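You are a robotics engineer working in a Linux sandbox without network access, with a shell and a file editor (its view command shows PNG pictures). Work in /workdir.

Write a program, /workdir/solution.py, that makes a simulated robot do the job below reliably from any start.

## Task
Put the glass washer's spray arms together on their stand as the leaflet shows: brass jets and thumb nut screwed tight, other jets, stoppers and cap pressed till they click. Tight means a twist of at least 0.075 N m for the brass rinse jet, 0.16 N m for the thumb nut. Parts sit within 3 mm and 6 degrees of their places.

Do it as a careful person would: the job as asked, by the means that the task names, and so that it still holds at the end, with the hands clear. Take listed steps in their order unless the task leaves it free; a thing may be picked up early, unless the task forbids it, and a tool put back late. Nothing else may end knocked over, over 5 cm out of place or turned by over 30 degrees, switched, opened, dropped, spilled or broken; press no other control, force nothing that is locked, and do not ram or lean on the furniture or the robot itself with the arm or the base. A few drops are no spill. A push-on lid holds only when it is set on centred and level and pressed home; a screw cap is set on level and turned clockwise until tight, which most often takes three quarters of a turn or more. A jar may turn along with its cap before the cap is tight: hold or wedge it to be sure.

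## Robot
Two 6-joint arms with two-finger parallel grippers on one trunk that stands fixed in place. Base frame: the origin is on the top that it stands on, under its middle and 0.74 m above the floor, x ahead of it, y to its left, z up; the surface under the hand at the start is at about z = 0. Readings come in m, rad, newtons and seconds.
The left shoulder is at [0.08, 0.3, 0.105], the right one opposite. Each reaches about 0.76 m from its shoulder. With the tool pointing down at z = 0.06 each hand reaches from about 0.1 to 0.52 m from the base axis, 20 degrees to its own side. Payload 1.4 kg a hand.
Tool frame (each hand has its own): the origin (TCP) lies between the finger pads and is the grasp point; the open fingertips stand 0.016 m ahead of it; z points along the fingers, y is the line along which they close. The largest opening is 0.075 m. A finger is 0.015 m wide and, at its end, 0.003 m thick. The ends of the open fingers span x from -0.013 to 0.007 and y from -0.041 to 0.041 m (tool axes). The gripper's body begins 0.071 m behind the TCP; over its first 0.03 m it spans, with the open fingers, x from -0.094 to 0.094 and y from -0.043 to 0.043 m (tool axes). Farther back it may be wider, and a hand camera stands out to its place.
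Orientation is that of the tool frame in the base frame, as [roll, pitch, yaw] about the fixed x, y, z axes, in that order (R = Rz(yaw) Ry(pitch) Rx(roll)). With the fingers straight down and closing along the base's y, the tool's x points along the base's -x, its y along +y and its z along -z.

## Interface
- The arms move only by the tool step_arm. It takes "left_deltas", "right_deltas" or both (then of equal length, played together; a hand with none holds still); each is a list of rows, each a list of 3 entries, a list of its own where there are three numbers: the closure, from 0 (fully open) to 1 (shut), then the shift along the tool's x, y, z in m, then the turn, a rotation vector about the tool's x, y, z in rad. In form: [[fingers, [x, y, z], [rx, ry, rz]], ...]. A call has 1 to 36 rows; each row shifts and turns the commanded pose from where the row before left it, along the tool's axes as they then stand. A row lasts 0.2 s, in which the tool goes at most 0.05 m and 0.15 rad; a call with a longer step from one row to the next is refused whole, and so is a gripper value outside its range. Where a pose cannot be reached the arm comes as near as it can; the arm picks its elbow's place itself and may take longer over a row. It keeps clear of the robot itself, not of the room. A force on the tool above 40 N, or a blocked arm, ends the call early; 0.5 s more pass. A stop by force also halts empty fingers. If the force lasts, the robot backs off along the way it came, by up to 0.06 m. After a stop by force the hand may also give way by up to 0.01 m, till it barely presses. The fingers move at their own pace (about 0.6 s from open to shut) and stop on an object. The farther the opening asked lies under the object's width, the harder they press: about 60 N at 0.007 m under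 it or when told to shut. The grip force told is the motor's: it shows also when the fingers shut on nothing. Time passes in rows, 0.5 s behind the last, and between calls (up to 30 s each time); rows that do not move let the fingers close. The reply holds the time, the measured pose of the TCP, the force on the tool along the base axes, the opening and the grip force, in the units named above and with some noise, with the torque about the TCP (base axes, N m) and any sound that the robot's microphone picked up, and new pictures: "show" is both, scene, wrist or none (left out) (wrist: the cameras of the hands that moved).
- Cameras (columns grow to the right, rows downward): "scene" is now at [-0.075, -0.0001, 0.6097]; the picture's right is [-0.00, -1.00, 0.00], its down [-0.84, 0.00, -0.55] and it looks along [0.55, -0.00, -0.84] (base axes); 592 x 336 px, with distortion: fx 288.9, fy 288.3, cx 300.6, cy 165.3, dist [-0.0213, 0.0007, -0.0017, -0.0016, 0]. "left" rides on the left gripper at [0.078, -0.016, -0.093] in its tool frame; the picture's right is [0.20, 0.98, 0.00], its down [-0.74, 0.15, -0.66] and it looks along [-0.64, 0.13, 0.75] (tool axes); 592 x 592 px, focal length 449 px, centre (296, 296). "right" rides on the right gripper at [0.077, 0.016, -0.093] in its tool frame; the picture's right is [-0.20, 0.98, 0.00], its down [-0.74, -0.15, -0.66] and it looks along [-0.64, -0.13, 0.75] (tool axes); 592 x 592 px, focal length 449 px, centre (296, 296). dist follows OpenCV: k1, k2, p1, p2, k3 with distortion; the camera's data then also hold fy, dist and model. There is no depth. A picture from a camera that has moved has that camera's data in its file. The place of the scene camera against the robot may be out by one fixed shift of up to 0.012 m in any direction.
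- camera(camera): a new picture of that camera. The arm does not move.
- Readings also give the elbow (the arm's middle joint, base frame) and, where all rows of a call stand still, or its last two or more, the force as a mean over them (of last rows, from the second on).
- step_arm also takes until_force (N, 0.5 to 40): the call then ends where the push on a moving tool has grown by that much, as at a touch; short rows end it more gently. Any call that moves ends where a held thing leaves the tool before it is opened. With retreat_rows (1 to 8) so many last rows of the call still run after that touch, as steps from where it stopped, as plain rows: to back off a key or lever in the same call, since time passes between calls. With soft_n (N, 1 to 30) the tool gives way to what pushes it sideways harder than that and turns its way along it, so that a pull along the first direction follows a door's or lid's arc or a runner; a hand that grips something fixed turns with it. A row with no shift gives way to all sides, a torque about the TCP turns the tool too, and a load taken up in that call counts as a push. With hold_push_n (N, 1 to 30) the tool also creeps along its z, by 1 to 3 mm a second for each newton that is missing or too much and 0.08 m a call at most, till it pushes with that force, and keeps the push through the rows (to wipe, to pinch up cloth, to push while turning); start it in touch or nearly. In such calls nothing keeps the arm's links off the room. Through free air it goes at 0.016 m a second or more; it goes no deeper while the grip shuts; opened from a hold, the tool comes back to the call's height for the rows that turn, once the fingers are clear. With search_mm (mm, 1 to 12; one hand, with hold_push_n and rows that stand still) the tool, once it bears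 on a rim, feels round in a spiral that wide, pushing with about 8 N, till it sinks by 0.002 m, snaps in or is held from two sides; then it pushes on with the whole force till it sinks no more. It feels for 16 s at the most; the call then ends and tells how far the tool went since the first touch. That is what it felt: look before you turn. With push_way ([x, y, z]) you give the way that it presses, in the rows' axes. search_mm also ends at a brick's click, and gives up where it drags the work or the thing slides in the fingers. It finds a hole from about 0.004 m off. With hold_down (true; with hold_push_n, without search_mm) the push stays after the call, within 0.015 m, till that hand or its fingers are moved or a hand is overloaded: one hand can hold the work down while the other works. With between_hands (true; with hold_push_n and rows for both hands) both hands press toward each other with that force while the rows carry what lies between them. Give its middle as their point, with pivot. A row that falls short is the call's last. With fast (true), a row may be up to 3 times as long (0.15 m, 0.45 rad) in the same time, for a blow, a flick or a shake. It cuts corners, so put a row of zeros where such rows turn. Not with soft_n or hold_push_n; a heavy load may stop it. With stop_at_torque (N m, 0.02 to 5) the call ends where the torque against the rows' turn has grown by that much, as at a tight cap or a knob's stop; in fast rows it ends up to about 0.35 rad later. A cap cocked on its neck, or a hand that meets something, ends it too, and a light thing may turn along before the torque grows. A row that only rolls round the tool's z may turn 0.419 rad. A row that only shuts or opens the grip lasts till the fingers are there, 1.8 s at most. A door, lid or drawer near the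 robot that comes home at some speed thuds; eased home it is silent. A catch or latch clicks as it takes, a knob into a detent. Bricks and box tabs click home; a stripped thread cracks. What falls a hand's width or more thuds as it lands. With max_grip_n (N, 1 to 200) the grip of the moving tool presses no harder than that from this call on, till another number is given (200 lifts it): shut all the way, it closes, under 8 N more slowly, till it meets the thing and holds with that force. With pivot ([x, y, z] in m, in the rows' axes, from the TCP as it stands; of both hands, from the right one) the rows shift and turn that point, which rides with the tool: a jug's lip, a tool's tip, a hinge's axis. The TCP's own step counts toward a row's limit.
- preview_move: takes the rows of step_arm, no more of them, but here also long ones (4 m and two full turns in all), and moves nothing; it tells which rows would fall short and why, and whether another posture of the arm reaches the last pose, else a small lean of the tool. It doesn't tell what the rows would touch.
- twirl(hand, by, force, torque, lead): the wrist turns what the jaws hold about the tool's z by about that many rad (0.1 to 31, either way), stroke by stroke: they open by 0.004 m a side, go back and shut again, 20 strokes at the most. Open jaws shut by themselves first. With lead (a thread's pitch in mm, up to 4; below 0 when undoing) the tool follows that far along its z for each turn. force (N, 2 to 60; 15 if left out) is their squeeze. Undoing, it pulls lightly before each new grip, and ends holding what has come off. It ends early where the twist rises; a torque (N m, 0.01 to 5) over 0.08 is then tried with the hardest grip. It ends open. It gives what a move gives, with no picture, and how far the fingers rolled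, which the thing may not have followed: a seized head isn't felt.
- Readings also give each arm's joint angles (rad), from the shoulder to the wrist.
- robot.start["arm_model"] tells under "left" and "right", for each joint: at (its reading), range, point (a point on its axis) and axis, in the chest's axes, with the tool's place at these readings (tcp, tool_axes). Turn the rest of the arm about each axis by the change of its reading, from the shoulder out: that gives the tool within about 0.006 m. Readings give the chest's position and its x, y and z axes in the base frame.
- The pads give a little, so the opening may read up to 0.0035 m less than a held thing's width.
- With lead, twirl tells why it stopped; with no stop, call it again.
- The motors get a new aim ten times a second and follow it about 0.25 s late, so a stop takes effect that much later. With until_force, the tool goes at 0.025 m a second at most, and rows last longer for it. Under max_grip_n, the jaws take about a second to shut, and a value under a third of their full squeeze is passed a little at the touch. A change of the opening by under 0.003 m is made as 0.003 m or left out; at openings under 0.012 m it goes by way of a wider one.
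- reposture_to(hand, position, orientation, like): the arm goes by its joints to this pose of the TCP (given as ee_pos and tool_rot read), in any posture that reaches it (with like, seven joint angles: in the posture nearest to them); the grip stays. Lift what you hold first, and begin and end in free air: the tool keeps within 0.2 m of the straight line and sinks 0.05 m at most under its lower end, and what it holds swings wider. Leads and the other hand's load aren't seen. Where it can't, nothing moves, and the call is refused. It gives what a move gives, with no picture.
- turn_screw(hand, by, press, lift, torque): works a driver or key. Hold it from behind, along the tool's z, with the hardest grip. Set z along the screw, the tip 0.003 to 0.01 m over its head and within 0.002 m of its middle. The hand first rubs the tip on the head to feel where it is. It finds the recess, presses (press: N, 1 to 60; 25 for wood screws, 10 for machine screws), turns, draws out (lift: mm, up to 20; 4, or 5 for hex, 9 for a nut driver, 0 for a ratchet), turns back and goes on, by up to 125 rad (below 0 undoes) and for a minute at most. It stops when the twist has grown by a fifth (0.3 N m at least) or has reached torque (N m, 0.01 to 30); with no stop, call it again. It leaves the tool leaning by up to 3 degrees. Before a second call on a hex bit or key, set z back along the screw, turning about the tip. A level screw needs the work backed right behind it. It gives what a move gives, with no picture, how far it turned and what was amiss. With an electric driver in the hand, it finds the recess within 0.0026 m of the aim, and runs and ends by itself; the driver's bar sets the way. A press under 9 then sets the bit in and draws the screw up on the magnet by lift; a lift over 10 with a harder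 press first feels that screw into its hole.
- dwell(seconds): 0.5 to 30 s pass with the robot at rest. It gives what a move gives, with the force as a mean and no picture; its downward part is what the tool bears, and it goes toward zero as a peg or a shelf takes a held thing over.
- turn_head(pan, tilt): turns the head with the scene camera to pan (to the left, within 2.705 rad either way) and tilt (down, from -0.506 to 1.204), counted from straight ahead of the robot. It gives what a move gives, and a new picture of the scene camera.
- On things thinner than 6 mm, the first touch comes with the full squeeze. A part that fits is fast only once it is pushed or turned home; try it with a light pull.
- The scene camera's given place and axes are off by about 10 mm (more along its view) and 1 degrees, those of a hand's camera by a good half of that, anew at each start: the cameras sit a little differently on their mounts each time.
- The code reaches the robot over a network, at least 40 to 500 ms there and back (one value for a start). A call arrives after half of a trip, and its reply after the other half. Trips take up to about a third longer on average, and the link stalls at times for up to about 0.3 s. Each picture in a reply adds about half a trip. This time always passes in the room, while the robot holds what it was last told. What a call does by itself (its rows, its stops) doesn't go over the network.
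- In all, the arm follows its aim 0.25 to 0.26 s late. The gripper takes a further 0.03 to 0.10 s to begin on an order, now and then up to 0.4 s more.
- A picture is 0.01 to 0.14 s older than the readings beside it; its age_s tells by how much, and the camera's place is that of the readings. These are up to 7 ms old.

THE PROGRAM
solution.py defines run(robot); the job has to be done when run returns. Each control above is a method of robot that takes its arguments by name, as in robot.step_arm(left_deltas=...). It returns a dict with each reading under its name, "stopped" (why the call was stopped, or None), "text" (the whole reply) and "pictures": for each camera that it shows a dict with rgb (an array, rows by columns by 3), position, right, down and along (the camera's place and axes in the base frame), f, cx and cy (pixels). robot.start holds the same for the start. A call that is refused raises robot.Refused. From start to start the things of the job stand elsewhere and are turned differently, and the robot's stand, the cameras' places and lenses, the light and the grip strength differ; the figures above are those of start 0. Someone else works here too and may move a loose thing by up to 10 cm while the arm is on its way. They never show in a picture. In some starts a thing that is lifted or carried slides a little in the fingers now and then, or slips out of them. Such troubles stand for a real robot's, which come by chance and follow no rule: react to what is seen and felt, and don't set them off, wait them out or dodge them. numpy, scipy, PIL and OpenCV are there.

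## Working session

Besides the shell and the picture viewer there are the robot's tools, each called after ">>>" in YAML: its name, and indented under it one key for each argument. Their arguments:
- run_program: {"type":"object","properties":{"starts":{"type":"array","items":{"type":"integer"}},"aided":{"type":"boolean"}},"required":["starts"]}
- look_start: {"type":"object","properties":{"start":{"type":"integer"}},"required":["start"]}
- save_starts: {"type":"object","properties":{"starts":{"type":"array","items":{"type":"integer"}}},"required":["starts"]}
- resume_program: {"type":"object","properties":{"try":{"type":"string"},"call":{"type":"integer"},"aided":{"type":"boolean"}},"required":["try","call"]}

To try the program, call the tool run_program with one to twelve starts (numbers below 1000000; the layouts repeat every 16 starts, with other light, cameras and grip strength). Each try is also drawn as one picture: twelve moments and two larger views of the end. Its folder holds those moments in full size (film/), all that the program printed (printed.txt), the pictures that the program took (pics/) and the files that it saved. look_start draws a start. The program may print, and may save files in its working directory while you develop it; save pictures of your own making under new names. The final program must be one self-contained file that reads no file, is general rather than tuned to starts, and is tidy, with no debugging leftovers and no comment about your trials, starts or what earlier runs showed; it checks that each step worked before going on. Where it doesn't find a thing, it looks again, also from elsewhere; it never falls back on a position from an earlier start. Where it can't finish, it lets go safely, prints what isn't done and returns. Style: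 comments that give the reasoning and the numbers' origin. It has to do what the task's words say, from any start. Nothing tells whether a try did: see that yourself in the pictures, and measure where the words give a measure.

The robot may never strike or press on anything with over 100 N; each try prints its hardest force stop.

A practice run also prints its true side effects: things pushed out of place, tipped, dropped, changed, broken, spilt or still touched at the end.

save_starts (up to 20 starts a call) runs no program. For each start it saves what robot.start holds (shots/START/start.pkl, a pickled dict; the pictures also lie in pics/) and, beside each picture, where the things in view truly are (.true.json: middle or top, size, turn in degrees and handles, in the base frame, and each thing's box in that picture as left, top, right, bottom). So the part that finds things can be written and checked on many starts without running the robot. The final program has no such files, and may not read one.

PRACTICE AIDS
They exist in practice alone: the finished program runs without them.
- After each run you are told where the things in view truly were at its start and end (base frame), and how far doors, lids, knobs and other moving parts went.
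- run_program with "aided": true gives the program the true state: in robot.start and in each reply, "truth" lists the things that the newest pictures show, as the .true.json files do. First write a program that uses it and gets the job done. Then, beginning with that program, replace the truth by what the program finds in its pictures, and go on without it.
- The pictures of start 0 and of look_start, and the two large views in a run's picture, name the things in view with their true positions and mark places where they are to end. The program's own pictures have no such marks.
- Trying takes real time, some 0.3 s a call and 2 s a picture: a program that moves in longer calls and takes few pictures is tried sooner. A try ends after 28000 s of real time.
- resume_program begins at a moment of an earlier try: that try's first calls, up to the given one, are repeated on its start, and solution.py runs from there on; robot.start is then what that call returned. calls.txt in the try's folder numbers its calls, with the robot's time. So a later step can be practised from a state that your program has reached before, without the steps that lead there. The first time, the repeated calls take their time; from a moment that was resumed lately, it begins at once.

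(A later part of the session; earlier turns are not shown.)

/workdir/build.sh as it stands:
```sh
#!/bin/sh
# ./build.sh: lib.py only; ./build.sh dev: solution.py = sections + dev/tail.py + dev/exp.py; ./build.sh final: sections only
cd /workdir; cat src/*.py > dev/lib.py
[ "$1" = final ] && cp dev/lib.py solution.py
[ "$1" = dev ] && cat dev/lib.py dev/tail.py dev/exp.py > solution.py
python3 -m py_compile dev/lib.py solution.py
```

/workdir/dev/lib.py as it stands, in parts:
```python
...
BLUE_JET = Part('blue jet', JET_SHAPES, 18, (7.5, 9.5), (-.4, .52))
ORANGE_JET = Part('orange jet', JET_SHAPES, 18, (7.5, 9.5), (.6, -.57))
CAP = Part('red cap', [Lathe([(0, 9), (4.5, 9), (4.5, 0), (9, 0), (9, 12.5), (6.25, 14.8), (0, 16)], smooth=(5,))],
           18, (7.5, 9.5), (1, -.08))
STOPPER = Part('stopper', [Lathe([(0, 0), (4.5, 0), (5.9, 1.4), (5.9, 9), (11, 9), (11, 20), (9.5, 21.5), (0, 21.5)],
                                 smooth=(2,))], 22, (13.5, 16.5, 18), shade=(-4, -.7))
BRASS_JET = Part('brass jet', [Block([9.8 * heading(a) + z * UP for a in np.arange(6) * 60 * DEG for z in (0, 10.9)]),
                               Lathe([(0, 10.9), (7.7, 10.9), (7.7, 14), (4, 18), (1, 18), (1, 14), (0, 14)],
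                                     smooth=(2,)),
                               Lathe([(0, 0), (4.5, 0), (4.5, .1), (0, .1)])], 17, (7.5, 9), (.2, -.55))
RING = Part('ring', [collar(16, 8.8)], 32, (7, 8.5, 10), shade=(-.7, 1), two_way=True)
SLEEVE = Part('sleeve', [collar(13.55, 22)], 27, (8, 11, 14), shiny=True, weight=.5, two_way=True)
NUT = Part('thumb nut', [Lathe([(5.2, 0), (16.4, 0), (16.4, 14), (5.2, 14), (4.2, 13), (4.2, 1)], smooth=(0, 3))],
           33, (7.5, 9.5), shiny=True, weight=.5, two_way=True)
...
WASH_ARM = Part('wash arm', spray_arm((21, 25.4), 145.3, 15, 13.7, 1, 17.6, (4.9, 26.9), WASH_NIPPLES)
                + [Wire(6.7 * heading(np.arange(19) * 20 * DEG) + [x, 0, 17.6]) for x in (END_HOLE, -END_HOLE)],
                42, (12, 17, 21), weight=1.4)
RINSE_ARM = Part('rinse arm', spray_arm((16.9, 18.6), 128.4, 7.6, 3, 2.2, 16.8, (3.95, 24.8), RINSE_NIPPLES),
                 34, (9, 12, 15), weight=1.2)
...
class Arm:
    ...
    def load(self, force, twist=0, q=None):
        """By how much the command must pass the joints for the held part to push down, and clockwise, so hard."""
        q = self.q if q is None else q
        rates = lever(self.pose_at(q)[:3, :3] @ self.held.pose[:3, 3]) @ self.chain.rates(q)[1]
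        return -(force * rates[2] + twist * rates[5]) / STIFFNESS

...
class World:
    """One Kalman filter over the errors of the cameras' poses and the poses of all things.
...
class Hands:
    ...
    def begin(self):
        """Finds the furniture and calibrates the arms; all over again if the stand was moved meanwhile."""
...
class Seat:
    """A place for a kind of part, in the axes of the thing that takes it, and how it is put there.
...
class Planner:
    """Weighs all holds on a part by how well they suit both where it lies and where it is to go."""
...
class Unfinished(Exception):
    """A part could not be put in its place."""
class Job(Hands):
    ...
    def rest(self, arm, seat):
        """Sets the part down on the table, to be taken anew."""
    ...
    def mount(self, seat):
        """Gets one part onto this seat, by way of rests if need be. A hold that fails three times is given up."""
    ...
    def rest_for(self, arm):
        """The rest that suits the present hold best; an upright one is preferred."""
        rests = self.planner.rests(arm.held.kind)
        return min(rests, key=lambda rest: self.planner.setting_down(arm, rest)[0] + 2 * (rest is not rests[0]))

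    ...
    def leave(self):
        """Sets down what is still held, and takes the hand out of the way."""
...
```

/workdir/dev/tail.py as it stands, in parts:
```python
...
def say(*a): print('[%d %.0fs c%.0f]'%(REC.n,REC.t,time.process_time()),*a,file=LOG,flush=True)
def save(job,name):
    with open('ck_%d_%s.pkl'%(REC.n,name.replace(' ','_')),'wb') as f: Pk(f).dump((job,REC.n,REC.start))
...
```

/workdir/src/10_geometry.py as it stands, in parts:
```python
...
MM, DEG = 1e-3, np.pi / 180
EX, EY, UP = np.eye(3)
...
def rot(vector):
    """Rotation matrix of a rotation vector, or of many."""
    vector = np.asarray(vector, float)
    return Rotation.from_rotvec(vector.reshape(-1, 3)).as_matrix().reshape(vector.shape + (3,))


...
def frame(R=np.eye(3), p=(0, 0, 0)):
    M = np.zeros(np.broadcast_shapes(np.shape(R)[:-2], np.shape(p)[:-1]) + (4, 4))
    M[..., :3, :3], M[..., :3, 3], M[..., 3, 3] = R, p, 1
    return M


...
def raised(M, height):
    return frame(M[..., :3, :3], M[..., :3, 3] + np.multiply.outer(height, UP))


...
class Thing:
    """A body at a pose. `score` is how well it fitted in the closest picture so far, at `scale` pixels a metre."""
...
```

```bash
cd /workdir && cat src/40_chain.py src/50_arm.py
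```

```text
# ---------------------------------------------------------------- an arm's joints

JOINTS = [0, 1, 3, 4, 5, 6]  # the third of the seven readings is a joint that these arms don't have


def angle_about(axis, a, b):
    """The turn about the axis that takes a towards b."""
    return np.arctan2(np.cross(a, b) @ axis, (a * b).sum(-1) - (a @ axis) * (b @ axis))


class Chain:
    """An upright joint, three parallel ones, and two whose axes cross in the wrist."""

    def __init__(self, start, hand):
        model, chest = start['arm_model'][hand], np.array(start['chest position'])
        self.at, self.range = (np.array(model[key])[JOINTS] for key in ('at', 'range'))
        self.points, self.axes = np.array(model['point'])[JOINTS] + chest, unit(np.array(model['axis'])[JOINTS])
        self.rest = frame(rot(turn_of(np.array(model['tool_axes']).T)), model['tcp'] + chest)
        self.twists = frame(np.cross(np.eye(3), self.axes[:, None]), np.cross(self.points, self.axes))
        self.twists[:, 3, 3] = 0
        self.wrist = self.points[5] + self.axes[5] * ((self.points[4] - self.points[5]) @ self.axes[5])

    def turns(self, q):
        d = (q - self.at)[..., None, None]
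        return np.moveaxis(np.eye(4) + np.sin(d) * self.twists + (1 - np.cos(d)) * (self.twists @ self.twists), -3, 0)

    def tool(self, q, bends=(np.eye(4),) * 7):
        """The tool's pose; bends are small displacements before each joint and before the tool."""
        M = bends[6] @ self.rest
        for bend, turn in zip(bends[5::-1], self.turns(q)[::-1]):
            M = bend @ turn @ M
        return M

    def rates(self, q):
        """How the tool moves per displacement before each joint and before the tool, and per turn of each joint."""
        links = [np.eye(4), *itertools.accumulate(self.turns(q), np.matmul)]
        tcp = apply(links[6], self.rest[:3, 3])
        per_bend = np.array([lever(tcp - apply(link, point)) @ np.kron(np.eye(2), link[:3, :3])
                             for link, point in zip(links, [*self.points, self.rest[:3, 3]])])
        return per_bend, np.einsum('jab,jb->aj', per_bend[:6, :, 3:], self.axes)

    def joints(self, M):
        """The joint angles for one tool pose or for many; not a number where the arm is too short."""
        (up, across, _, _, sway, roll), (foot, shoulder, elbow, knuckle) = self.axes, self.points[:4]
        move = M @ inv(self.rest)
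        wrist = move[..., :3, :3] @ self.wrist + move[..., :3, 3]
        d0 = angle_about(up, np.cross(across, UP), wrist - foot)
        back = rot(-d0[..., None] * up)
        R, wrist = back @ move[..., :3, :3], (back @ (wrist - foot)[..., None])[..., 0] + foot
        lean = angle_about(sway, across, roll)
        d4 = np.sign(lean) * np.arccos(np.clip(R @ roll @ across, -1, 1)) - lean
        pitch = angle_about(across, rot(d4[..., None] * sway) @ roll, R @ roll)
        d5 = angle_about(roll, (rot(pitch[..., None] * across) @ sway)[..., None, :] @ R, sway)[..., 0]
        reach = wrist - rot(pitch[..., None] * across) @ (self.wrist - knuckle) - shoulder
        upper, fore = elbow - shoulder, knuckle - elbow
        cosine = ((reach ** 2).sum(-1) - upper @ upper - fore @ fore) / (2 * norm(upper) * norm(fore))
        d2 = np.arccos(np.where(np.abs(cosine) < 1, cosine, np.nan)) - angle_about(across, upper, fore)
        d1 = angle_about(across, upper + rot(np.nan_to_num(d2)[..., None] * across) @ fore, reach)
        q = self.at + np.stack([d0, d1, d2, pitch - d1 - d2, d4, d5], -1)
        middle = self.range.mean(1)
        return (q - middle + np.pi) % (2 * np.pi) - np.pi + middle

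    def slack(self, q):
        """How far the nearest joint is from its stop; below zero where the pose is out of reach."""
        return np.nan_to_num(np.minimum(q - self.range[:, 0], self.range[:, 1] - q).min(-1), nan=-1)


# ---------------------------------------------------------------- moving an arm

# A moving joint trails its command by a fixed angle (rad; the shoulder by more, the more it bears) and by a time (s).
FRICTION = np.array([5.5, 0, 12, 10.5, 10, 10]) * 1e-3
LAG = np.array([0, .08, .08, .22, .22, .2])
STIFFNESS = np.array([80, 80, 80, 10, 10, 10])  # N m for each rad that a joint is held back from its command
ROW = .2


class Setback(Exception):
    """A step went wrong in a way that a new attempt may put right."""


class Arm:
    """One arm: its readings, the estimate of how far they are off, and moves that allow for friction.

    `error` holds a small displacement before each joint and before the tool (7 x 6), half of each joint's
    backlash (6), and what is left over near the present posture (6).
    """

    def __init__(self, robot, hand):
        self.robot, self.hand, self.chain = robot, hand, Chain(robot.start, hand)
        self.side = 1 if hand == 'left' else -1
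        self.uncalibrate()
        self.play = np.zeros(6)  # -1 to 1: where each joint is in its backlash
        self.opening, self.held, self.q, self.heard = .075, None, None, ''
        self.read(robot.start)
        self.command, self.bias, self.looked_from = self.q, np.zeros(6), self.q
        view = View(robot.start['pictures'][hand])
        self.told_mount, self.mount = inv(self.chain.tool(self.q)) @ view.pose, self.find_mount(view)
        eye = self.mount[:3, 3] / MM + [4, 0, -12]
        self.lens = Block(list(itertools.product((-17, 17), repeat=3)) @ self.mount[:3, :3].T + eye)
        self.sight = Block([eye, *itertools.product((8, 18), (-8, 8), (-3, 0))])
        self.rod = Block([end + corner for end in (eye, np.array([-18, 0, -115]))
                          for corner in itertools.product((-6, 6), repeat=3)])

    def uncalibrate(self):
        self.error = np.r_[np.zeros(42), 4e-3, np.zeros(11)]
        self.correct(0)

    def doubt(self):
        """2 mm and 0.6 degrees a link and 1.2 degrees a joint add up to the 2 to 6 degrees told for the tool."""
        links = [spread(2, .6) + np.outer(*[np.r_[0, 0, 0, axis]] * 2) * .02 ** 2 for axis in self.chain.axes]
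        return block_diag(*links, spread(2, .6), np.eye(6) * 2e-3 ** 2, LOCAL_DOUBT)

    def correct(self, change):
        self.error = self.error + change
        places = frame(p=[*self.chain.points, self.chain.rest[:3, 3]])
        self.bends = nudge(places, self.error[:42].reshape(7, 6) + np.outer(np.arange(7) == 6, self.error[48:]))
        self.bends = self.bends @ inv(places)

    def rates(self):
        """How the camera moves with each entry of `error`."""
        per_bend, per_joint = self.chain.rates(self.q)
        return lever(self.camera[:3, 3] - self.pose[:3, 3]) @ np.hstack([*per_bend, -per_joint * self.play, per_bend[6]])

    def find_mount(self, view):
        """The camera's true place on the hand, from where the edges of the open fingers show."""
        wires = Body([Wire((np.array(line) + [0, self.width / 2 / MM, 0]) * [1, side, 1])
                      for line in (FINGER_SIDE, FINGER_BACK) for side in (1, -1)])
        told = self.chain.tool(self.q)
        doubt = lever(told[:3, 3] - view.eye) @ spread(4, .45) @ lever(told[:3, 3] - view.eye).T
        fits = [view.fit(wires, nudge(told, np.r_[view.pose[:3, :2] @ shift * MM, 0, 0, 0]), doubt, told,
                         reaches=(12, 8, 5, 3, 2, 2)) for shift in itertools.product((-5, 0, 5), repeat=2)]
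        return inv(max(fits, key=lambda fit: fit.score).pose) @ view.pose

    def read(self, reply):
        told = frame(Rotation.from_euler('xyz', reply[self.hand + '_tool_rot']).as_matrix(), reply[self.hand + '_ee_pos'])
        q = self.chain.joints(told)
        if self.q is not None:
            self.play = np.clip(self.play + (q - self.q) / 4e-3, -1, 1)
        self.q, self.reply, self.heard = q, reply, self.heard + str(reply.get('heard', ''))
        self.width, self.torque = reply[self.hand + '_width'], np.array(reply[self.hand + '_torque'])

    @property
    def angles(self):
        """The joints' angles beyond their backlash."""
        return self.q - self.error[42:48] * self.play

    @property
    def pose(self):
        return self.pose_at(self.angles)

    @property
    def camera(self):
        return self.pose @ self.mount

    def pose_at(self, angles):
        return self.chain.tool(angles, self.bends)

    def angles_for(self, M):
        """The joint angles at which the tool truly has this pose, or these poses."""
        q = self.chain.joints(M @ inv(self.pose) @ self.chain.tool(self.angles))
        for _ in range(3):
            q = np.where(np.isnan(q), self.angles, q)
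            q = self.chain.joints(M @ inv(self.pose_at(q)) @ self.chain.tool(q))
        return q

    def grounded(self, poses):
        """These tool poses, raised or lowered till the held part touches the table."""
        return raised(poses, -apply(poses @ self.held.pose, self.held.kind.corners)[..., 2].min(-1))

    def fingers(self):
        return [Thing(body, self.pose @ frame(p=side * self.width / 2 * EY)) for body, side in zip(FINGERS, (1, -1))]

    def row(self, step=np.eye(4)):
        return [float(np.clip(1 - self.opening / .075, 0, 1)), step[:3, 3].tolist(), turn_of(step[:3, :3]).tolist()]

    def rows_through(self, aims, fast=False):
        """Rows that take the joints' command through these angles, one each, or more where one would be too long."""
        aims = np.clip(aims, *(self.chain.range + [.004, -.004]).T)
        poses, rows = self.chain.tool(np.vstack([self.command, aims])), []
        for before, after in zip(poses, poses[1:]):
            way = offset(after, before)
            count = int(max(norm(way[:3]) / .049, norm(way[3:]) / .148) / (1 + 2 * fast)) + 1
            parts = nudge(before, np.outer(np.linspace(0, 1, count + 1), way))
            rows += map(self.row, inv(parts[:-1]) @ parts[1:])
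        self.command = aims[-1]
        return rows

    def play_rows(self, rows, **options):
        """Returns why the rows ended early, if they did."""
        for first in range(0, len(rows), 36):
            reply = self.robot.step_arm(**{self.hand + '_deltas': rows[first:first + 36]}, **options)
            self.read(reply)
            trouble = reply['stopped'] or next((key for key in reply if 'out of reach' in key), None)
            if trouble:
                self.resync()
                return trouble

    def resync(self):
        """No reading tells where a stop left the command, but a move to the present pose sets it to that."""
        position, orientation, like = (self.reply[self.hand + key] for key in ('_ee_pos', '_tool_rot', '_joint angles'))
        self.command = self.q
        with contextlib.suppress(self.robot.Refused):
            self.read(self.robot.reposture_to(hand=self.hand, position=position, orientation=orientation, like=like))

    def friction(self, q):
        """The shoulder's share is 0.052 rad for each metre that the wrist stands out."""
        wrist = apply(self.chain.tool(q) @ inv(self.chain.rest), self.chain.wrist[None])[..., 0, :]
        return FRICTION + np.multiply.outer(norm((wrist - self.chain.points[1])[..., :2], axis=-1), [0, .052, 0, 0, 0, 0])

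    def timed(self, path, pace, fast):
        """The joint angles row by row along a list of them: `pace` metres a row, and less at both ends."""
        path = np.vstack([self.angles, path])
        poses = self.chain.tool(path)
        moves = norm(offset(poses[1:], poses[:-1]).reshape(-1, 2, 3), axis=2)
        turn = np.minimum(.12, 5 * pace) * (1 + fast)
        rows = np.r_[0, np.cumsum(np.maximum(moves[:, 0] / pace, moves[:, 1] / turn) + 1e-6)]
        count = int(rows[-1] + min(2, 3 * rows[-1])) + 1
        speed = np.minimum(np.minimum(np.arange(count), np.arange(count)[::-1]) + .5, 2)
        times = np.r_[0, np.cumsum(speed)] / speed.sum() * rows[-1]
        return np.array([np.interp(times, rows, joint) for joint in path.T]).T

    def follow(self, path, pace=.015, free=True, push=0, twist=0, fast=False):
        """Goes through a list of joint angles. Each joint's command leads by as much as the joint trails.

        In free air the command then goes back to the joint, which would otherwise slip on at the next jolt.
        A held part is pushed down with `push` all the way, and tried with `twist` at the end.
        """
        if np.isnan(path).any():
            return 'a pose is out of reach'
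        q = self.timed(path, pace, fast)
        steps = np.pad(np.diff(q, axis=0) * (np.ptp(q, axis=0) > 1e-3), ((1, 1), (0, 0)))
        aims, way = [], np.zeros(6)
        bias = self.bias + (self.load(push - self.held.kind.weight) if self.held else 0)
        for here, friction, before, after in zip(q, self.friction(q), steps, steps[1:]):
            way = np.where(np.abs(after) > 1e-4, np.sign(after), way)
            aim = here + bias + (friction + self.error[42:48]) * way + LAG * (before + after) / (2 * ROW)
            aims.append(np.where(way, aim, self.command))
        aims += [aims[-1] + (self.load(0, twist, q[-1]) if twist else 0)] * 2 + [aims[-1] - friction * way] * free
        trouble = self.play_rows(self.rows_through(aims, fast), fast=fast)
        if free and not trouble:
            self.bias = self.bias + .2 * np.clip(q[-1] - self.angles, -.01, .01) * np.abs(way)
            if np.abs(q[-1] - self.angles).max() > .04:  # friction and sag leave a quarter of that at the most
                self.resync()
        return trouble

    def load(self, force, twist=0, q=None):
        """By how much the command must pass the joints for the held part to push down, and clockwise, so hard."""
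        q = self.q if q is None else q
        rates = lever(self.pose_at(q)[:3, :3] @ self.held.pose[:3, 3]) @ self.chain.rates(q)[1]
        return -(force * rates[2] + twist * rates[5]) / STIFFNESS

    def way(self, start, *goals):
        """Joint angles along the straight lines from one pose to the next."""
        poses = []
        for before, goal in zip([start, *goals], goals):
            way = offset(goal, before)
            poses.append(nudge(before, np.outer(np.linspace(0, 1, int(norm(way[:3]) / .008) + 2)[1:], way)))
        path = self.angles_for(np.vstack(poses))
        if self.chain.slack(path).min() < .012:
            raise Setback('a pose is out of reach')
        return path

    def go(self, path, pace=.015, **options):
        trouble = self.follow(path, pace, **options)
        if trouble:
            raise Setback(trouble)

    def move(self, *goals, **options):
        self.go(self.way(self.pose, *goals), **options)

    def shifted(self, point, shift, joints):
        """The joint angles at which a point of the tool is shifted so, if only these joints move."""
        rates = (lever(self.pose[:3, :3] @ point) @ self.chain.rates(self.q)[1])[:3, joints]
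        angles = self.angles
        angles[joints] += np.linalg.lstsq(rates, shift, rcond=None)[0]
        return angles

    def settle(self, place, point, across, up, tries=4):
        """Brings a point of the tool to a place, within these tolerances.

        A joint stops up to 0.005 rad from its aim whenever it moves. So few of them move: the wrist, which has
        the shortest lever, and the shoulder for the height.
        """
        for left in range(tries, -1, -1):
            miss = place - apply(self.pose, point)
            if not left or norm(miss[:2]) < across and abs(miss[2]) < up:
                return
            joints = [1, 3, 4] if norm(miss[:2]) < 4 * MM else [0, 1, 2]
            change = self.shifted(point, miss, joints) - self.angles
            change[np.abs(change) * .25 < .45 * np.where(np.arange(6) == 1, up, across)] = 0
            self.go([self.angles + change])

    def grip(self, opening, force=200):
        """Opens or shuts the fingers, after taking off any push that the arm would then give in to."""
        strained = np.abs(self.command - self.bias - self.q).max() > .015
        rows = self.rows_through([self.q + self.bias] * 2) if strained else []
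        self.opening, self.held = opening, None if opening else self.held
        self.play_rows(rows + [self.row()], max_grip_n=force)

    def let_go(self, room):
        self.grip(min(self.width + room, .075))

    def picture(self):
        """A new picture. The joints may have crept since the last reading; its camera's place tells how far."""
        picture = self.robot.camera(camera=self.hand)['pictures'][self.hand]
        self.q = self.chain.joints(camera_pose(picture) @ inv(self.told_mount))
        return picture

    def gaps(self, q, opening, points, floor, load=None):
        """For each posture, how far the hand and its load keep from these points and from the floor, and how far
        the points keep from the camera's line of sight to the pads.

        The pieces far from the finger tips are less well placed, so they count as a little larger. The robot keeps
        clear of itself by the poses that it reads, not by the true ones.
        """
        pieces = [(shape, frame(p=side * opening / 2 * EY), margin) for finger, side in zip(FINGERS, (1, -1))
                  for shape, margin in zip(finger.shapes, (0, 1.5 * MM, 4 * MM))]
        pieces += [(shape, np.eye(4), 4 * MM) for shape in (RAIL.shapes[0], MOTOR, WRIST, self.lens, self.rod)]
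        if load:
            pieces.append((load.kind.hull, load.pose, 0))
        poses, told = self.pose_at(q), self.chain.tool(q)
        robot = ROBOT.dots[cKDTree(told[:, :3, 3]).query(ROBOT.dots)[0] < .16]
        local = np.hstack([apply(inv(poses), points), apply(inv(told), robot)]).astype(np.float32).transpose(2, 0, 1).copy()

        def distance(shape, M):
            corners, planes = apply(M, shape.corners), shape.planes @ inv(M)
            near, least = np.ones(local.shape[1:], bool), np.full(len(poses), 30 * MM)
            for axis, low, high in zip(local, corners.min(0) - 25 * MM, corners.max(0) + 25 * MM):
                near &= (axis > low) & (axis < high)
            np.minimum.at(least, near.nonzero()[0], (planes[:, :3] @ local[:, near] + planes[:, 3:]).max(0))
            return least

        gap, height = np.min([distance(shape, M) - margin for shape, M, margin in pieces], 0), 1
        for shape, M, margin in pieces:
            placed = apply(poses @ M, shape.corners)
            height = np.minimum(height, (placed[..., 2] - floor(placed, .01 * (margin > 0) + .003)).min(1) - margin)
        return gap, height, distance(self.sight, np.eye(4))
```

```bash
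cd /workdir && cat src/30_vision.py; cat dev/h1.py dev/ed.py dev/m.py; ls runs | tail -20; df -h /workdir | tail -1
```

```text
# ---------------------------------------------------------------- finding a body in a picture

def sample(image, uv):
    """The image at sub-pixel places; zero outside it."""
    flat = uv.reshape(-1, 2).astype(np.float32)
    padded = np.vstack([flat, np.zeros((-len(flat) % 1024 + 1024, 2), np.float32)]).reshape(-1, 1024, 2)
    values = cv2.remap(image, padded, None, cv2.INTER_LINEAR).reshape((-1,) + image.shape[2:])
    return values[:len(flat)].reshape(uv.shape[:-1] + image.shape[2:])


def edge_weight(contrast):
    """0 to 1. Grain and soft shadows change the brightness by under 3 % a pixel, true edges by over 10 %."""
    return contrast ** 2 / (contrast ** 2 + .045 ** 2)


def agreement(field, normals):
    """From 1 where the edge field runs as the normals say to -1 where it crosses them."""
    u, v = np.moveaxis(normals, -1, 0)
    return field[..., 0] * (u * u - v * v) + field[..., 1] * 2 * u * v


def camera_pose(picture):
    axes = np.array([picture['right'], picture['down'], picture['along']]).T
    return frame(rot(turn_of(axes)), picture['position'])


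class Fit:
    """Where a body was found.

    info and pull are the normal equations of the edges alone about `pose`. `shown` tells for each point of the
    outline how well an edge showed there, and `normals` are the outline's normals, pointing outwards.
    """

    def __init__(self, pose, info=np.zeros((6, 6)), pull=np.zeros(6), shown=np.zeros(0), normals=np.zeros((0, 2))):
        self.pose, self.info, self.pull = pose, info, pull
        facing = normals @ heading(np.arange(16) * np.pi / 8)[:, :2].T
        both, one = facing ** 4, np.maximum(facing, 0) ** 4
        # The share of the outline that showed: in all, of what runs in the worst direction, and on the worst side.
        # What is mistaken for a piece of a straight edge is poor all round, and for a corner, isn't closed.
        self.score = shown.sum() / (len(shown) + 4)
        self.all_round = (shown @ both / (both.sum(0) + 2)).min()
        self.closed = ((shown @ one + .8 * self.score) / (one.sum(0) + 2)).min()


class View:
    """One picture, its camera's pose, and which of its pixels are free of the hand."""

    def __init__(self, picture):
        self.rgb, self.f, self.pose = picture['rgb'], picture['f'], camera_pose(picture)
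        self.centre = np.array([picture['cx'], picture['cy']]) - .5
        if 'dist' in picture:
            lens = [np.array([[self.f, 0, self.centre[0]], [0, fy, self.centre[1]], [0, 0, 1]])
                    for fy in (picture['fy'], self.f)]
            self.rgb = cv2.undistort(self.rgb, lens[0], np.array(picture['dist'], float), None, lens[1])
        self.smooth = cv2.GaussianBlur(self.rgb.astype(np.float32), (0, 0), .8)
        self.free = np.pad(np.ones(np.subtract(self.rgb.shape[:2], 6), np.float32), 3)
        self.fields = {}

    @property
    def eye(self):
        return self.pose[:3, 3]

    def project(self, points):
        local = (points - self.eye) @ self.pose[:3, :3]
        return self.centre + self.f * local[..., :2] / np.maximum(local[..., 2:], MM)

    def scale(self, points):
        """Pixels per metre at these points."""
        return self.f / np.maximum((points - self.eye) @ self.pose[:3, 2], MM)

    def ground(self, uv, height):
        """Where the rays of these pixels come down to a height; rays that don't end far away."""
        rays = np.concatenate([(uv - self.centre) / self.f, np.ones_like(uv[..., :1])], -1) @ self.pose[:3, :3].T
        return self.eye + rays * ((height - self.eye[2]) / np.minimum(rays[..., 2], -1e-3))[..., None]

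    def shows(self, points):
        return sample(self.free, self.project(points)) > .99

    def colours(self):
        """Hue and shade of each pixel, as Part gives them. White is the brightest of what is nearly grey."""
        logs = np.log(self.smooth + 3)
        grey = logs[self.free > 0][::17]
        grey = grey[np.ptp(grey, axis=1) <= max(.35, np.percentile(np.ptp(grey, axis=1), 10))]
        logs = logs - np.median(grey[grey[:, 1] >= np.percentile(grey[:, 1], 75)], 0)
        return logs @ np.array([[1, 0, 0], [-1, -1, 1], [0, 1, 0]], np.float32)

    def silhouette(self, things, grow=0):
        mask = np.zeros(self.free.shape, np.uint8)
        for thing in things:
            for shape in thing.kind.shapes:
                corners = apply(thing.pose, shape.corners)
                corners = self.project(corners[(corners - self.eye) @ self.pose[:3, 2] > 10 * MM])
                if len(corners):
                    cv2.fillConvexPoly(mask, cv2.convexHull(corners.round().astype(np.int32)), 1)
        return cv2.dilate(mask, np.ones((2 * grow + 1,) * 2, np.uint8)) > 0

    def field(self, blur):
        """The direction of the edges as (cos, sin) of twice their normal's angle, scaled by their weight."""
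        if blur not in self.fields:
            if blur:
                self.fields[blur] = cv2.GaussianBlur(self.field(0), (0, 0), blur) * np.hypot(1, blur / 1.5)
            else:
                gx, gy = (cv2.Sobel(self.smooth, cv2.CV_32F, *d) / 8 for d in ((1, 0), (0, 1)))
                double = np.dstack([(gx * gx - gy * gy).sum(2), (2 * gx * gy).sum(2)])
                power = norm(double, axis=2) + 1e-6
                weight = edge_weight(np.sqrt(power) / (self.smooth.mean(2) + 25))
                self.fields[0] = double * (weight * self.free / power)[..., None]
        return self.fields[blur]

    def edges(self, body, M, gap, others):
        """Points about `gap` pixels apart on the edges that neither the hand nor other things hide."""
        step = gap * norm(apply(M, body.middle) - self.eye) / self.f
        points, ways = body.outline(apply(inv(M), self.eye), step)
        placed = apply(M, points)
        seen = self.shows(placed)
        for other in others:
            seen[seen] = ~other.hides(placed[seen], self.eye)
        return points[seen], ways[seen]

    def draw(self, points, ways, M):
        """Where a body's edge points lie in the room and in the picture, and their normals in the picture."""
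        placed = apply(M, points)
        uv = self.project(placed)
        return placed, uv, unit(self.project(apply(M, points + ways * 1e-4)) - uv)[..., ::-1] * [-1, 1]

    def seek(self, uv, normals, reach):
        """How many pixels along each normal the nearest clear edge lies, and that edge's weight."""
        steps = np.arange(-reach - 2, reach + 2.1, .5)
        line = uv[:, None] + steps[:, None] * normals[:, None]
        side = (normals[:, ::-1] * [1.5, -1.5])[:, None]
        profile = sum(sample(self.smooth, line + k * side) for k in (-1, 0, 1)) / 3
        slope = norm(profile[:, 2:] - profile[:, :-2], axis=2)
        before, here, after = slope[:, :-2], slope[:, 1:-1], slope[:, 2:]
        free = cv2.erode(sample(self.free, line), np.ones((1, 7), np.uint8))[:, 2:-2] > .99
        contrast = here / (profile.mean(2)[:, 2:-2] + 25)
        weight = edge_weight(contrast) * ((here >= before) & (here > after) & free)
        place = steps[2:-2] + .25 * np.clip((before - after) / np.minimum(before - 2 * here + after, -1e-9), -1, 1)
        best = np.arange(len(uv)), (weight * contrast ** .25 * np.exp(-(steps[2:-2] / reach) ** 2)).argmax(1)
        found = sample(self.field(0), uv + place[best][:, None] * normals)
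        return place[best], weight[best] * np.clip(agreement(unit(found), normals), 0, 1) ** 2

    def rates(self, points, normals, M):
        """Pixels that each point moves along its normal per shift and turn of the body."""
        local = (points - self.eye) @ self.pose[:3, :3]
        g = np.c_[normals, -(normals * local[:, :2]).sum(1) / local[:, 2]] * self.f / local[:, 2:]
        g = g @ self.pose[:3, :3].T
        return np.c_[g, np.cross(points - M[:3, 3], g)]

    def fit(self, body, M, doubt, prior=None, reaches=(5, 3, 2, 2), gap=4, others=()):
        """Draws the body from M onto the picture's edges; it is expected at `prior` with covariance `doubt`."""
        prior, hold = M if prior is None else prior, inv(doubt)
        for reach in reaches:
            points, uv, normals = self.draw(*self.edges(body, M, gap, others), M)
            if len(points) < 8:
                return Fit(M)
            miss, weight = self.seek(uv, normals, reach)
            J, astray, step = self.rates(points, normals, M), offset(M, prior), np.zeros(6)
            for width in reach / np.arange(1, 5):
                # Neighbouring points share their errors, so a long outline counts as no more than 60 of them.
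                w = weight / (1 + ((miss - J @ step) / width) ** 2) ** 2 * min(1, 60 / len(points))
                info = J.T @ (J * w[:, None])
                step = np.linalg.solve(info + hold, J.T @ (w * miss) - hold @ astray)
            M, miss = nudge(M, step), miss - J @ step
        shown = weight ** (.5 if body.ribs else 1) * np.exp(-.5 * (miss / np.hypot(1, body.ribs * self.scale(points))) ** 2)
        outwards = np.sign(((uv - self.project(apply(M, body.middle))) * normals).sum(1, keepdims=True))
        return Fit(M, info, J.T @ (w * miss), shown, normals * outwards)

    def sharp_edges(self):
        """The weight of the edges that a blur flattens, which it doesn't do to shading and highlights."""
        fine, coarse = (np.sqrt(sum(cv2.Sobel(image, cv2.CV_32F, *d) ** 2 for d in ((1, 0), (0, 1))).sum(2)) / 8
                        for image in (self.smooth, cv2.GaussianBlur(self.smooth, (0, 0), 2.5)))
        return edge_weight(1.5 * np.maximum(fine - coarse, 0) / (self.smooth.mean(2) + 25)) * self.free

    def strays(self, thing):
        """The length of the edges inside a thing's outline that it doesn't explain, over that of its own."""
        own = self.draw(*self.edges(thing.kind, thing.pose, 1.5, ()), thing.pose)[1]
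        inside = np.argwhere(self.silhouette([thing]))[::3, ::-1]
        if not len(own) or not len(inside):
            return 1
        inside = inside[cKDTree(own).query(inside)[0] > 2.5 + 2 * thing.kind.ribs * self.scale(thing.middle)]
        return (self.sharp_edges[inside[:, 1], inside[:, 0]] ** 2).sum() / (1.5 * len(own))

    def match(self, points, ways, poses, blur):
        """A quick measure of how many of these edge points lie on the picture's edges, for many poses."""
        _, uv, normals = self.draw(points, ways, poses)
        return agreement(sample(self.field(blur), uv), normals).sum(-1)

    def cover(self, points, ways, poses, slack):
        """Like match, but a point counts once if any edge of its direction lies within `slack` pixels of it."""
        if ('cover', slack) not in self.fields:
            planes = np.maximum(self.field(0) @ heading(np.arange(8) * np.pi / 4)[:, :2].T.astype(np.float32), 0) ** 3
            planes /= (self.field(0) ** 2).sum(2, keepdims=True) + .01
            disc = cv2.getStructuringElement(cv2.MORPH_ELLIPSE, (2 * slack + 1,) * 2)
            self.fields['cover', slack] = cv2.blur(cv2.dilate(planes, disc), (3, 3))
        _, uv, normals = self.draw(points, ways, poses)
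        u, v = np.moveaxis(np.clip(uv + .5, 0, np.subtract(self.free.shape[::-1], 1)).astype(int), -1, 0)
        plane = np.round(np.arctan2(normals[..., 1], normals[..., 0]) * 8 / np.pi).astype(int) % 8
        return self.fields['cover', slack][v, u, plane].sum(-1)

    def find(self, body, prior, doubt, gap=4, others=()):
        """Like fit, for any doubt: random poses are first bred towards the edges, from blurred to sharp."""
        points, ways = self.edges(body, prior, gap, others)
        if len(points) < 8:
            return Fit(prior)
        points, ways = points[::1 + len(points) // 120], ways[::1 + len(points) // 120]
        J = self.rates(*self.draw(points, ways, prior)[::2], prior)
        mean, cover, hold, rng = np.zeros(6), doubt, inv(doubt), np.random.default_rng(0)
        for _ in range(5):
            blur = np.sqrt(((J @ cover) * J).sum(1).mean()) / 3
            if blur < .8:
                break
            steps = rng.multivariate_normal(mean, 1.5 * cover, int(np.clip(200 * blur, 200, 1500)), method='eigh')
            merit = self.match(points, ways, nudge(prior, steps), min(round(blur), 6))
            best = steps[np.argsort(((steps @ hold) * steps).sum(1) / 10 - merit)[:len(steps) // 100 + 10]]
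            mean, cover = best[:6].mean(0), np.cov(best.T) + .02 * cover
        return self.fit(body, nudge(prior, mean), doubt, prior, gap=gap, others=others)


import sys,pickle,os;os.makedirs('/workdir/tmp/fk',exist_ok=True);os.chdir('/workdir/tmp/fk')
exec(compile(open('/workdir/dev/lib.py').read()+open('/workdir/dev/tail.py').read(),'lib','exec'))
class St: 
    start=None;Refused=Exception
REC=Rec(St);LOG=sys.stdout
def replay(job,L,f):
    for i,(n,kw,r) in enumerate(L):
        if n=='step_arm':
            for a in job.arms:
                if a.hand+'_deltas' in kw: a.read(r)
        elif n=='camera':
            a=[a for a in job.arms if a.hand==kw['camera']][0];p=r['pictures'][a.hand];a.q=a.chain.joints(camera_pose(p)@inv(a.told_mount));f(i,a,p)
def sub(f,a,b):
    f='/workdir/'+f;s=open(f).read();assert s.count(a)==1,(f,s.count(a),a);open(f,'w').write(s.replace(a,b))
def between(f,a,b,new):
    """replaces from a (inclusive) up to b (exclusive; None = end of file)"""
    f='/workdir/'+f;s=open(f).read();assert s.count(a)==1,(f,s.count(a),a);i=s.index(a);j=len(s) if b is None else s.index(b,i+1);open(f,'w').write(s[:i]+new+s[j:])
import sys,cv2,numpy as np
# m.py out cols scale files...
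out,cols,k=sys.argv[1],int(sys.argv[2]),float(sys.argv[3]);ims=[cv2.resize(cv2.imread(f),None,fx=k,fy=k,interpolation=cv2.INTER_AREA) for f in sys.argv[4:]]
h,w=max(i.shape[0] for i in ims),max(i.shape[1] for i in ims);M=np.zeros((h*-(-len(ims)//cols),w*cols,3),np.uint8)
for i,im in enumerate(ims): M[i//cols*h:i//cols*h+im.shape[0],i%cols*w:i%cols*w+im.shape[1]]=im
cv2.imwrite(out,M)
014_start0
015_start0
016_start0
017_start0
018_start0
018_start1
019_start0
020_start0
021_start0
022_start0
023_start0
024_start0
025_start0
026_start0
027_start0
027_start3
027_start4
027_start8
028_start0
029_start3
/dev/vda        252G  4.8G   77G   6% /
```

```bash
cd /workdir && ls shots | head -30 | tr '\n' ' ' && cat > dev/exp_awk.py <<'EOF'
AWK={0:[(NUT,170,-374)],1:[(CAP,174,-541),(STOPPER,185,-308),(BRASS_JET,510,-493)],2:[(NUT,295,-536),(RING,357,125),(STOPPER,167,-363),(STOPPER,197,-299)],
3:[(BLUE_JET,526,-465),(STOPPER,155,-325)],4:[(BLUE_JET,318,-569),(BLUE_JET,502,-481),(BRASS_JET,513,-298),(ORANGE_JET,496,-381),(NUT,175,-291),(RING,169,237)],
5:[(BLUE_JET,130,-478),(NUT,479,-324)],6:[(BLUE_JET,330,-564),(STOPPER,128,-340),(ORANGE_JET,436,-544)],7:[(STOPPER,238,-538),(BLUE_JET,485,-343)],
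8:[(STOPPER,128,-568),(NUT,486,-570)],9:[(BLUE_JET,490,-310),(BLUE_JET,163,-485),(SLEEVE,450,104)],10:[(NUT,170,-463)],11:[(BRASS_JET,186,-554)],14:[(STOPPER,125,-484),(BRASS_JET,412,-545)],15:[(STOPPER,167,-295)]}
def which(robot):
    p=np.array(robot.start['pictures']['scene']['rgb'],float)
    return min(range(16),key=lambda s:np.abs(pickle.load(open('/workdir/shots/%d/start.pkl'%s,'rb'))['pictures']['scene']['rgb']-p).mean())
def experiment(robot):
    s=which(robot);say('layout',s)
    job=Job(robot);job.begin();w=job.world;job.planner=Planner(w);st=w.stand;save(job,'begun')
    wash=Thing(WASH_ARM,raised(st.pose,.0378));rinse=Thing(RINSE_ARM,raised(st.pose,.0943)@frame(rot(np.pi/2*UP)))
    seats={BLUE_JET:Seat(BLUE_JET,'press',wash,(78.5,0,17.9),9,9),ORANGE_JET:Seat(ORANGE_JET,'press',wash,(104.7,0,17.9),9,9),STOPPER:Seat(STOPPER,'press',wash,(130.6,0,8.6),9,9),
      BRASS_JET:Seat(BRASS_JET,'screw',rinse,(58.5,0,16.8),8,8),NUT:Seat(NUT,'screw',st,(0,0,123.7),24.3,24.3),CAP:Seat(CAP,'press',st,(0,0,139),9,9),RING:Seat(RING,'slip',st,(0,0,85.8),37.9,62.2),SLEEVE:Seat(SLEEVE,'slip',st,(0,0,63),60.7,85)}
    loose=World.loose;cur=[]
    def only(self,kind=None):
        L=loose(self,kind)
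        return [t for t in L if norm((t.middle-job.last_seen[kind])[:2])<.032] if kind in cur else L
    World.loose=only
    def fake(arm,seat):
        job.rest(arm,job.rest_for(arm));return 'done'
    job.press=job.slip=fake;job.tighten=lambda *a:None;job.screw=fake
    ex=job.explore
    job.explore=lambda found,near=None,looks=24: ex(found,near,min(looks,3)) if near is not None else (_ for _ in ()).throw(Unfinished('lost'))
    for kind,x,y in AWK[s]:
        job.last_seen[kind]=np.array([x-10,y,10])*MM;cur[:]=[kind];t=REC.t;say('=====',kind.name,x,y)
        try: job.mount(seats[kind]);say('===== OK %.0f s'%(REC.t-t))
        except Unfinished as e: say('===== FAILED',e)
    job.leave()
EOF
cp dev/exp_awk.py dev/exp.py && ./build.sh dev
```

```text
0 1 10 11 12 13 14 15 2 3 4 5 6 7 8 9 
```

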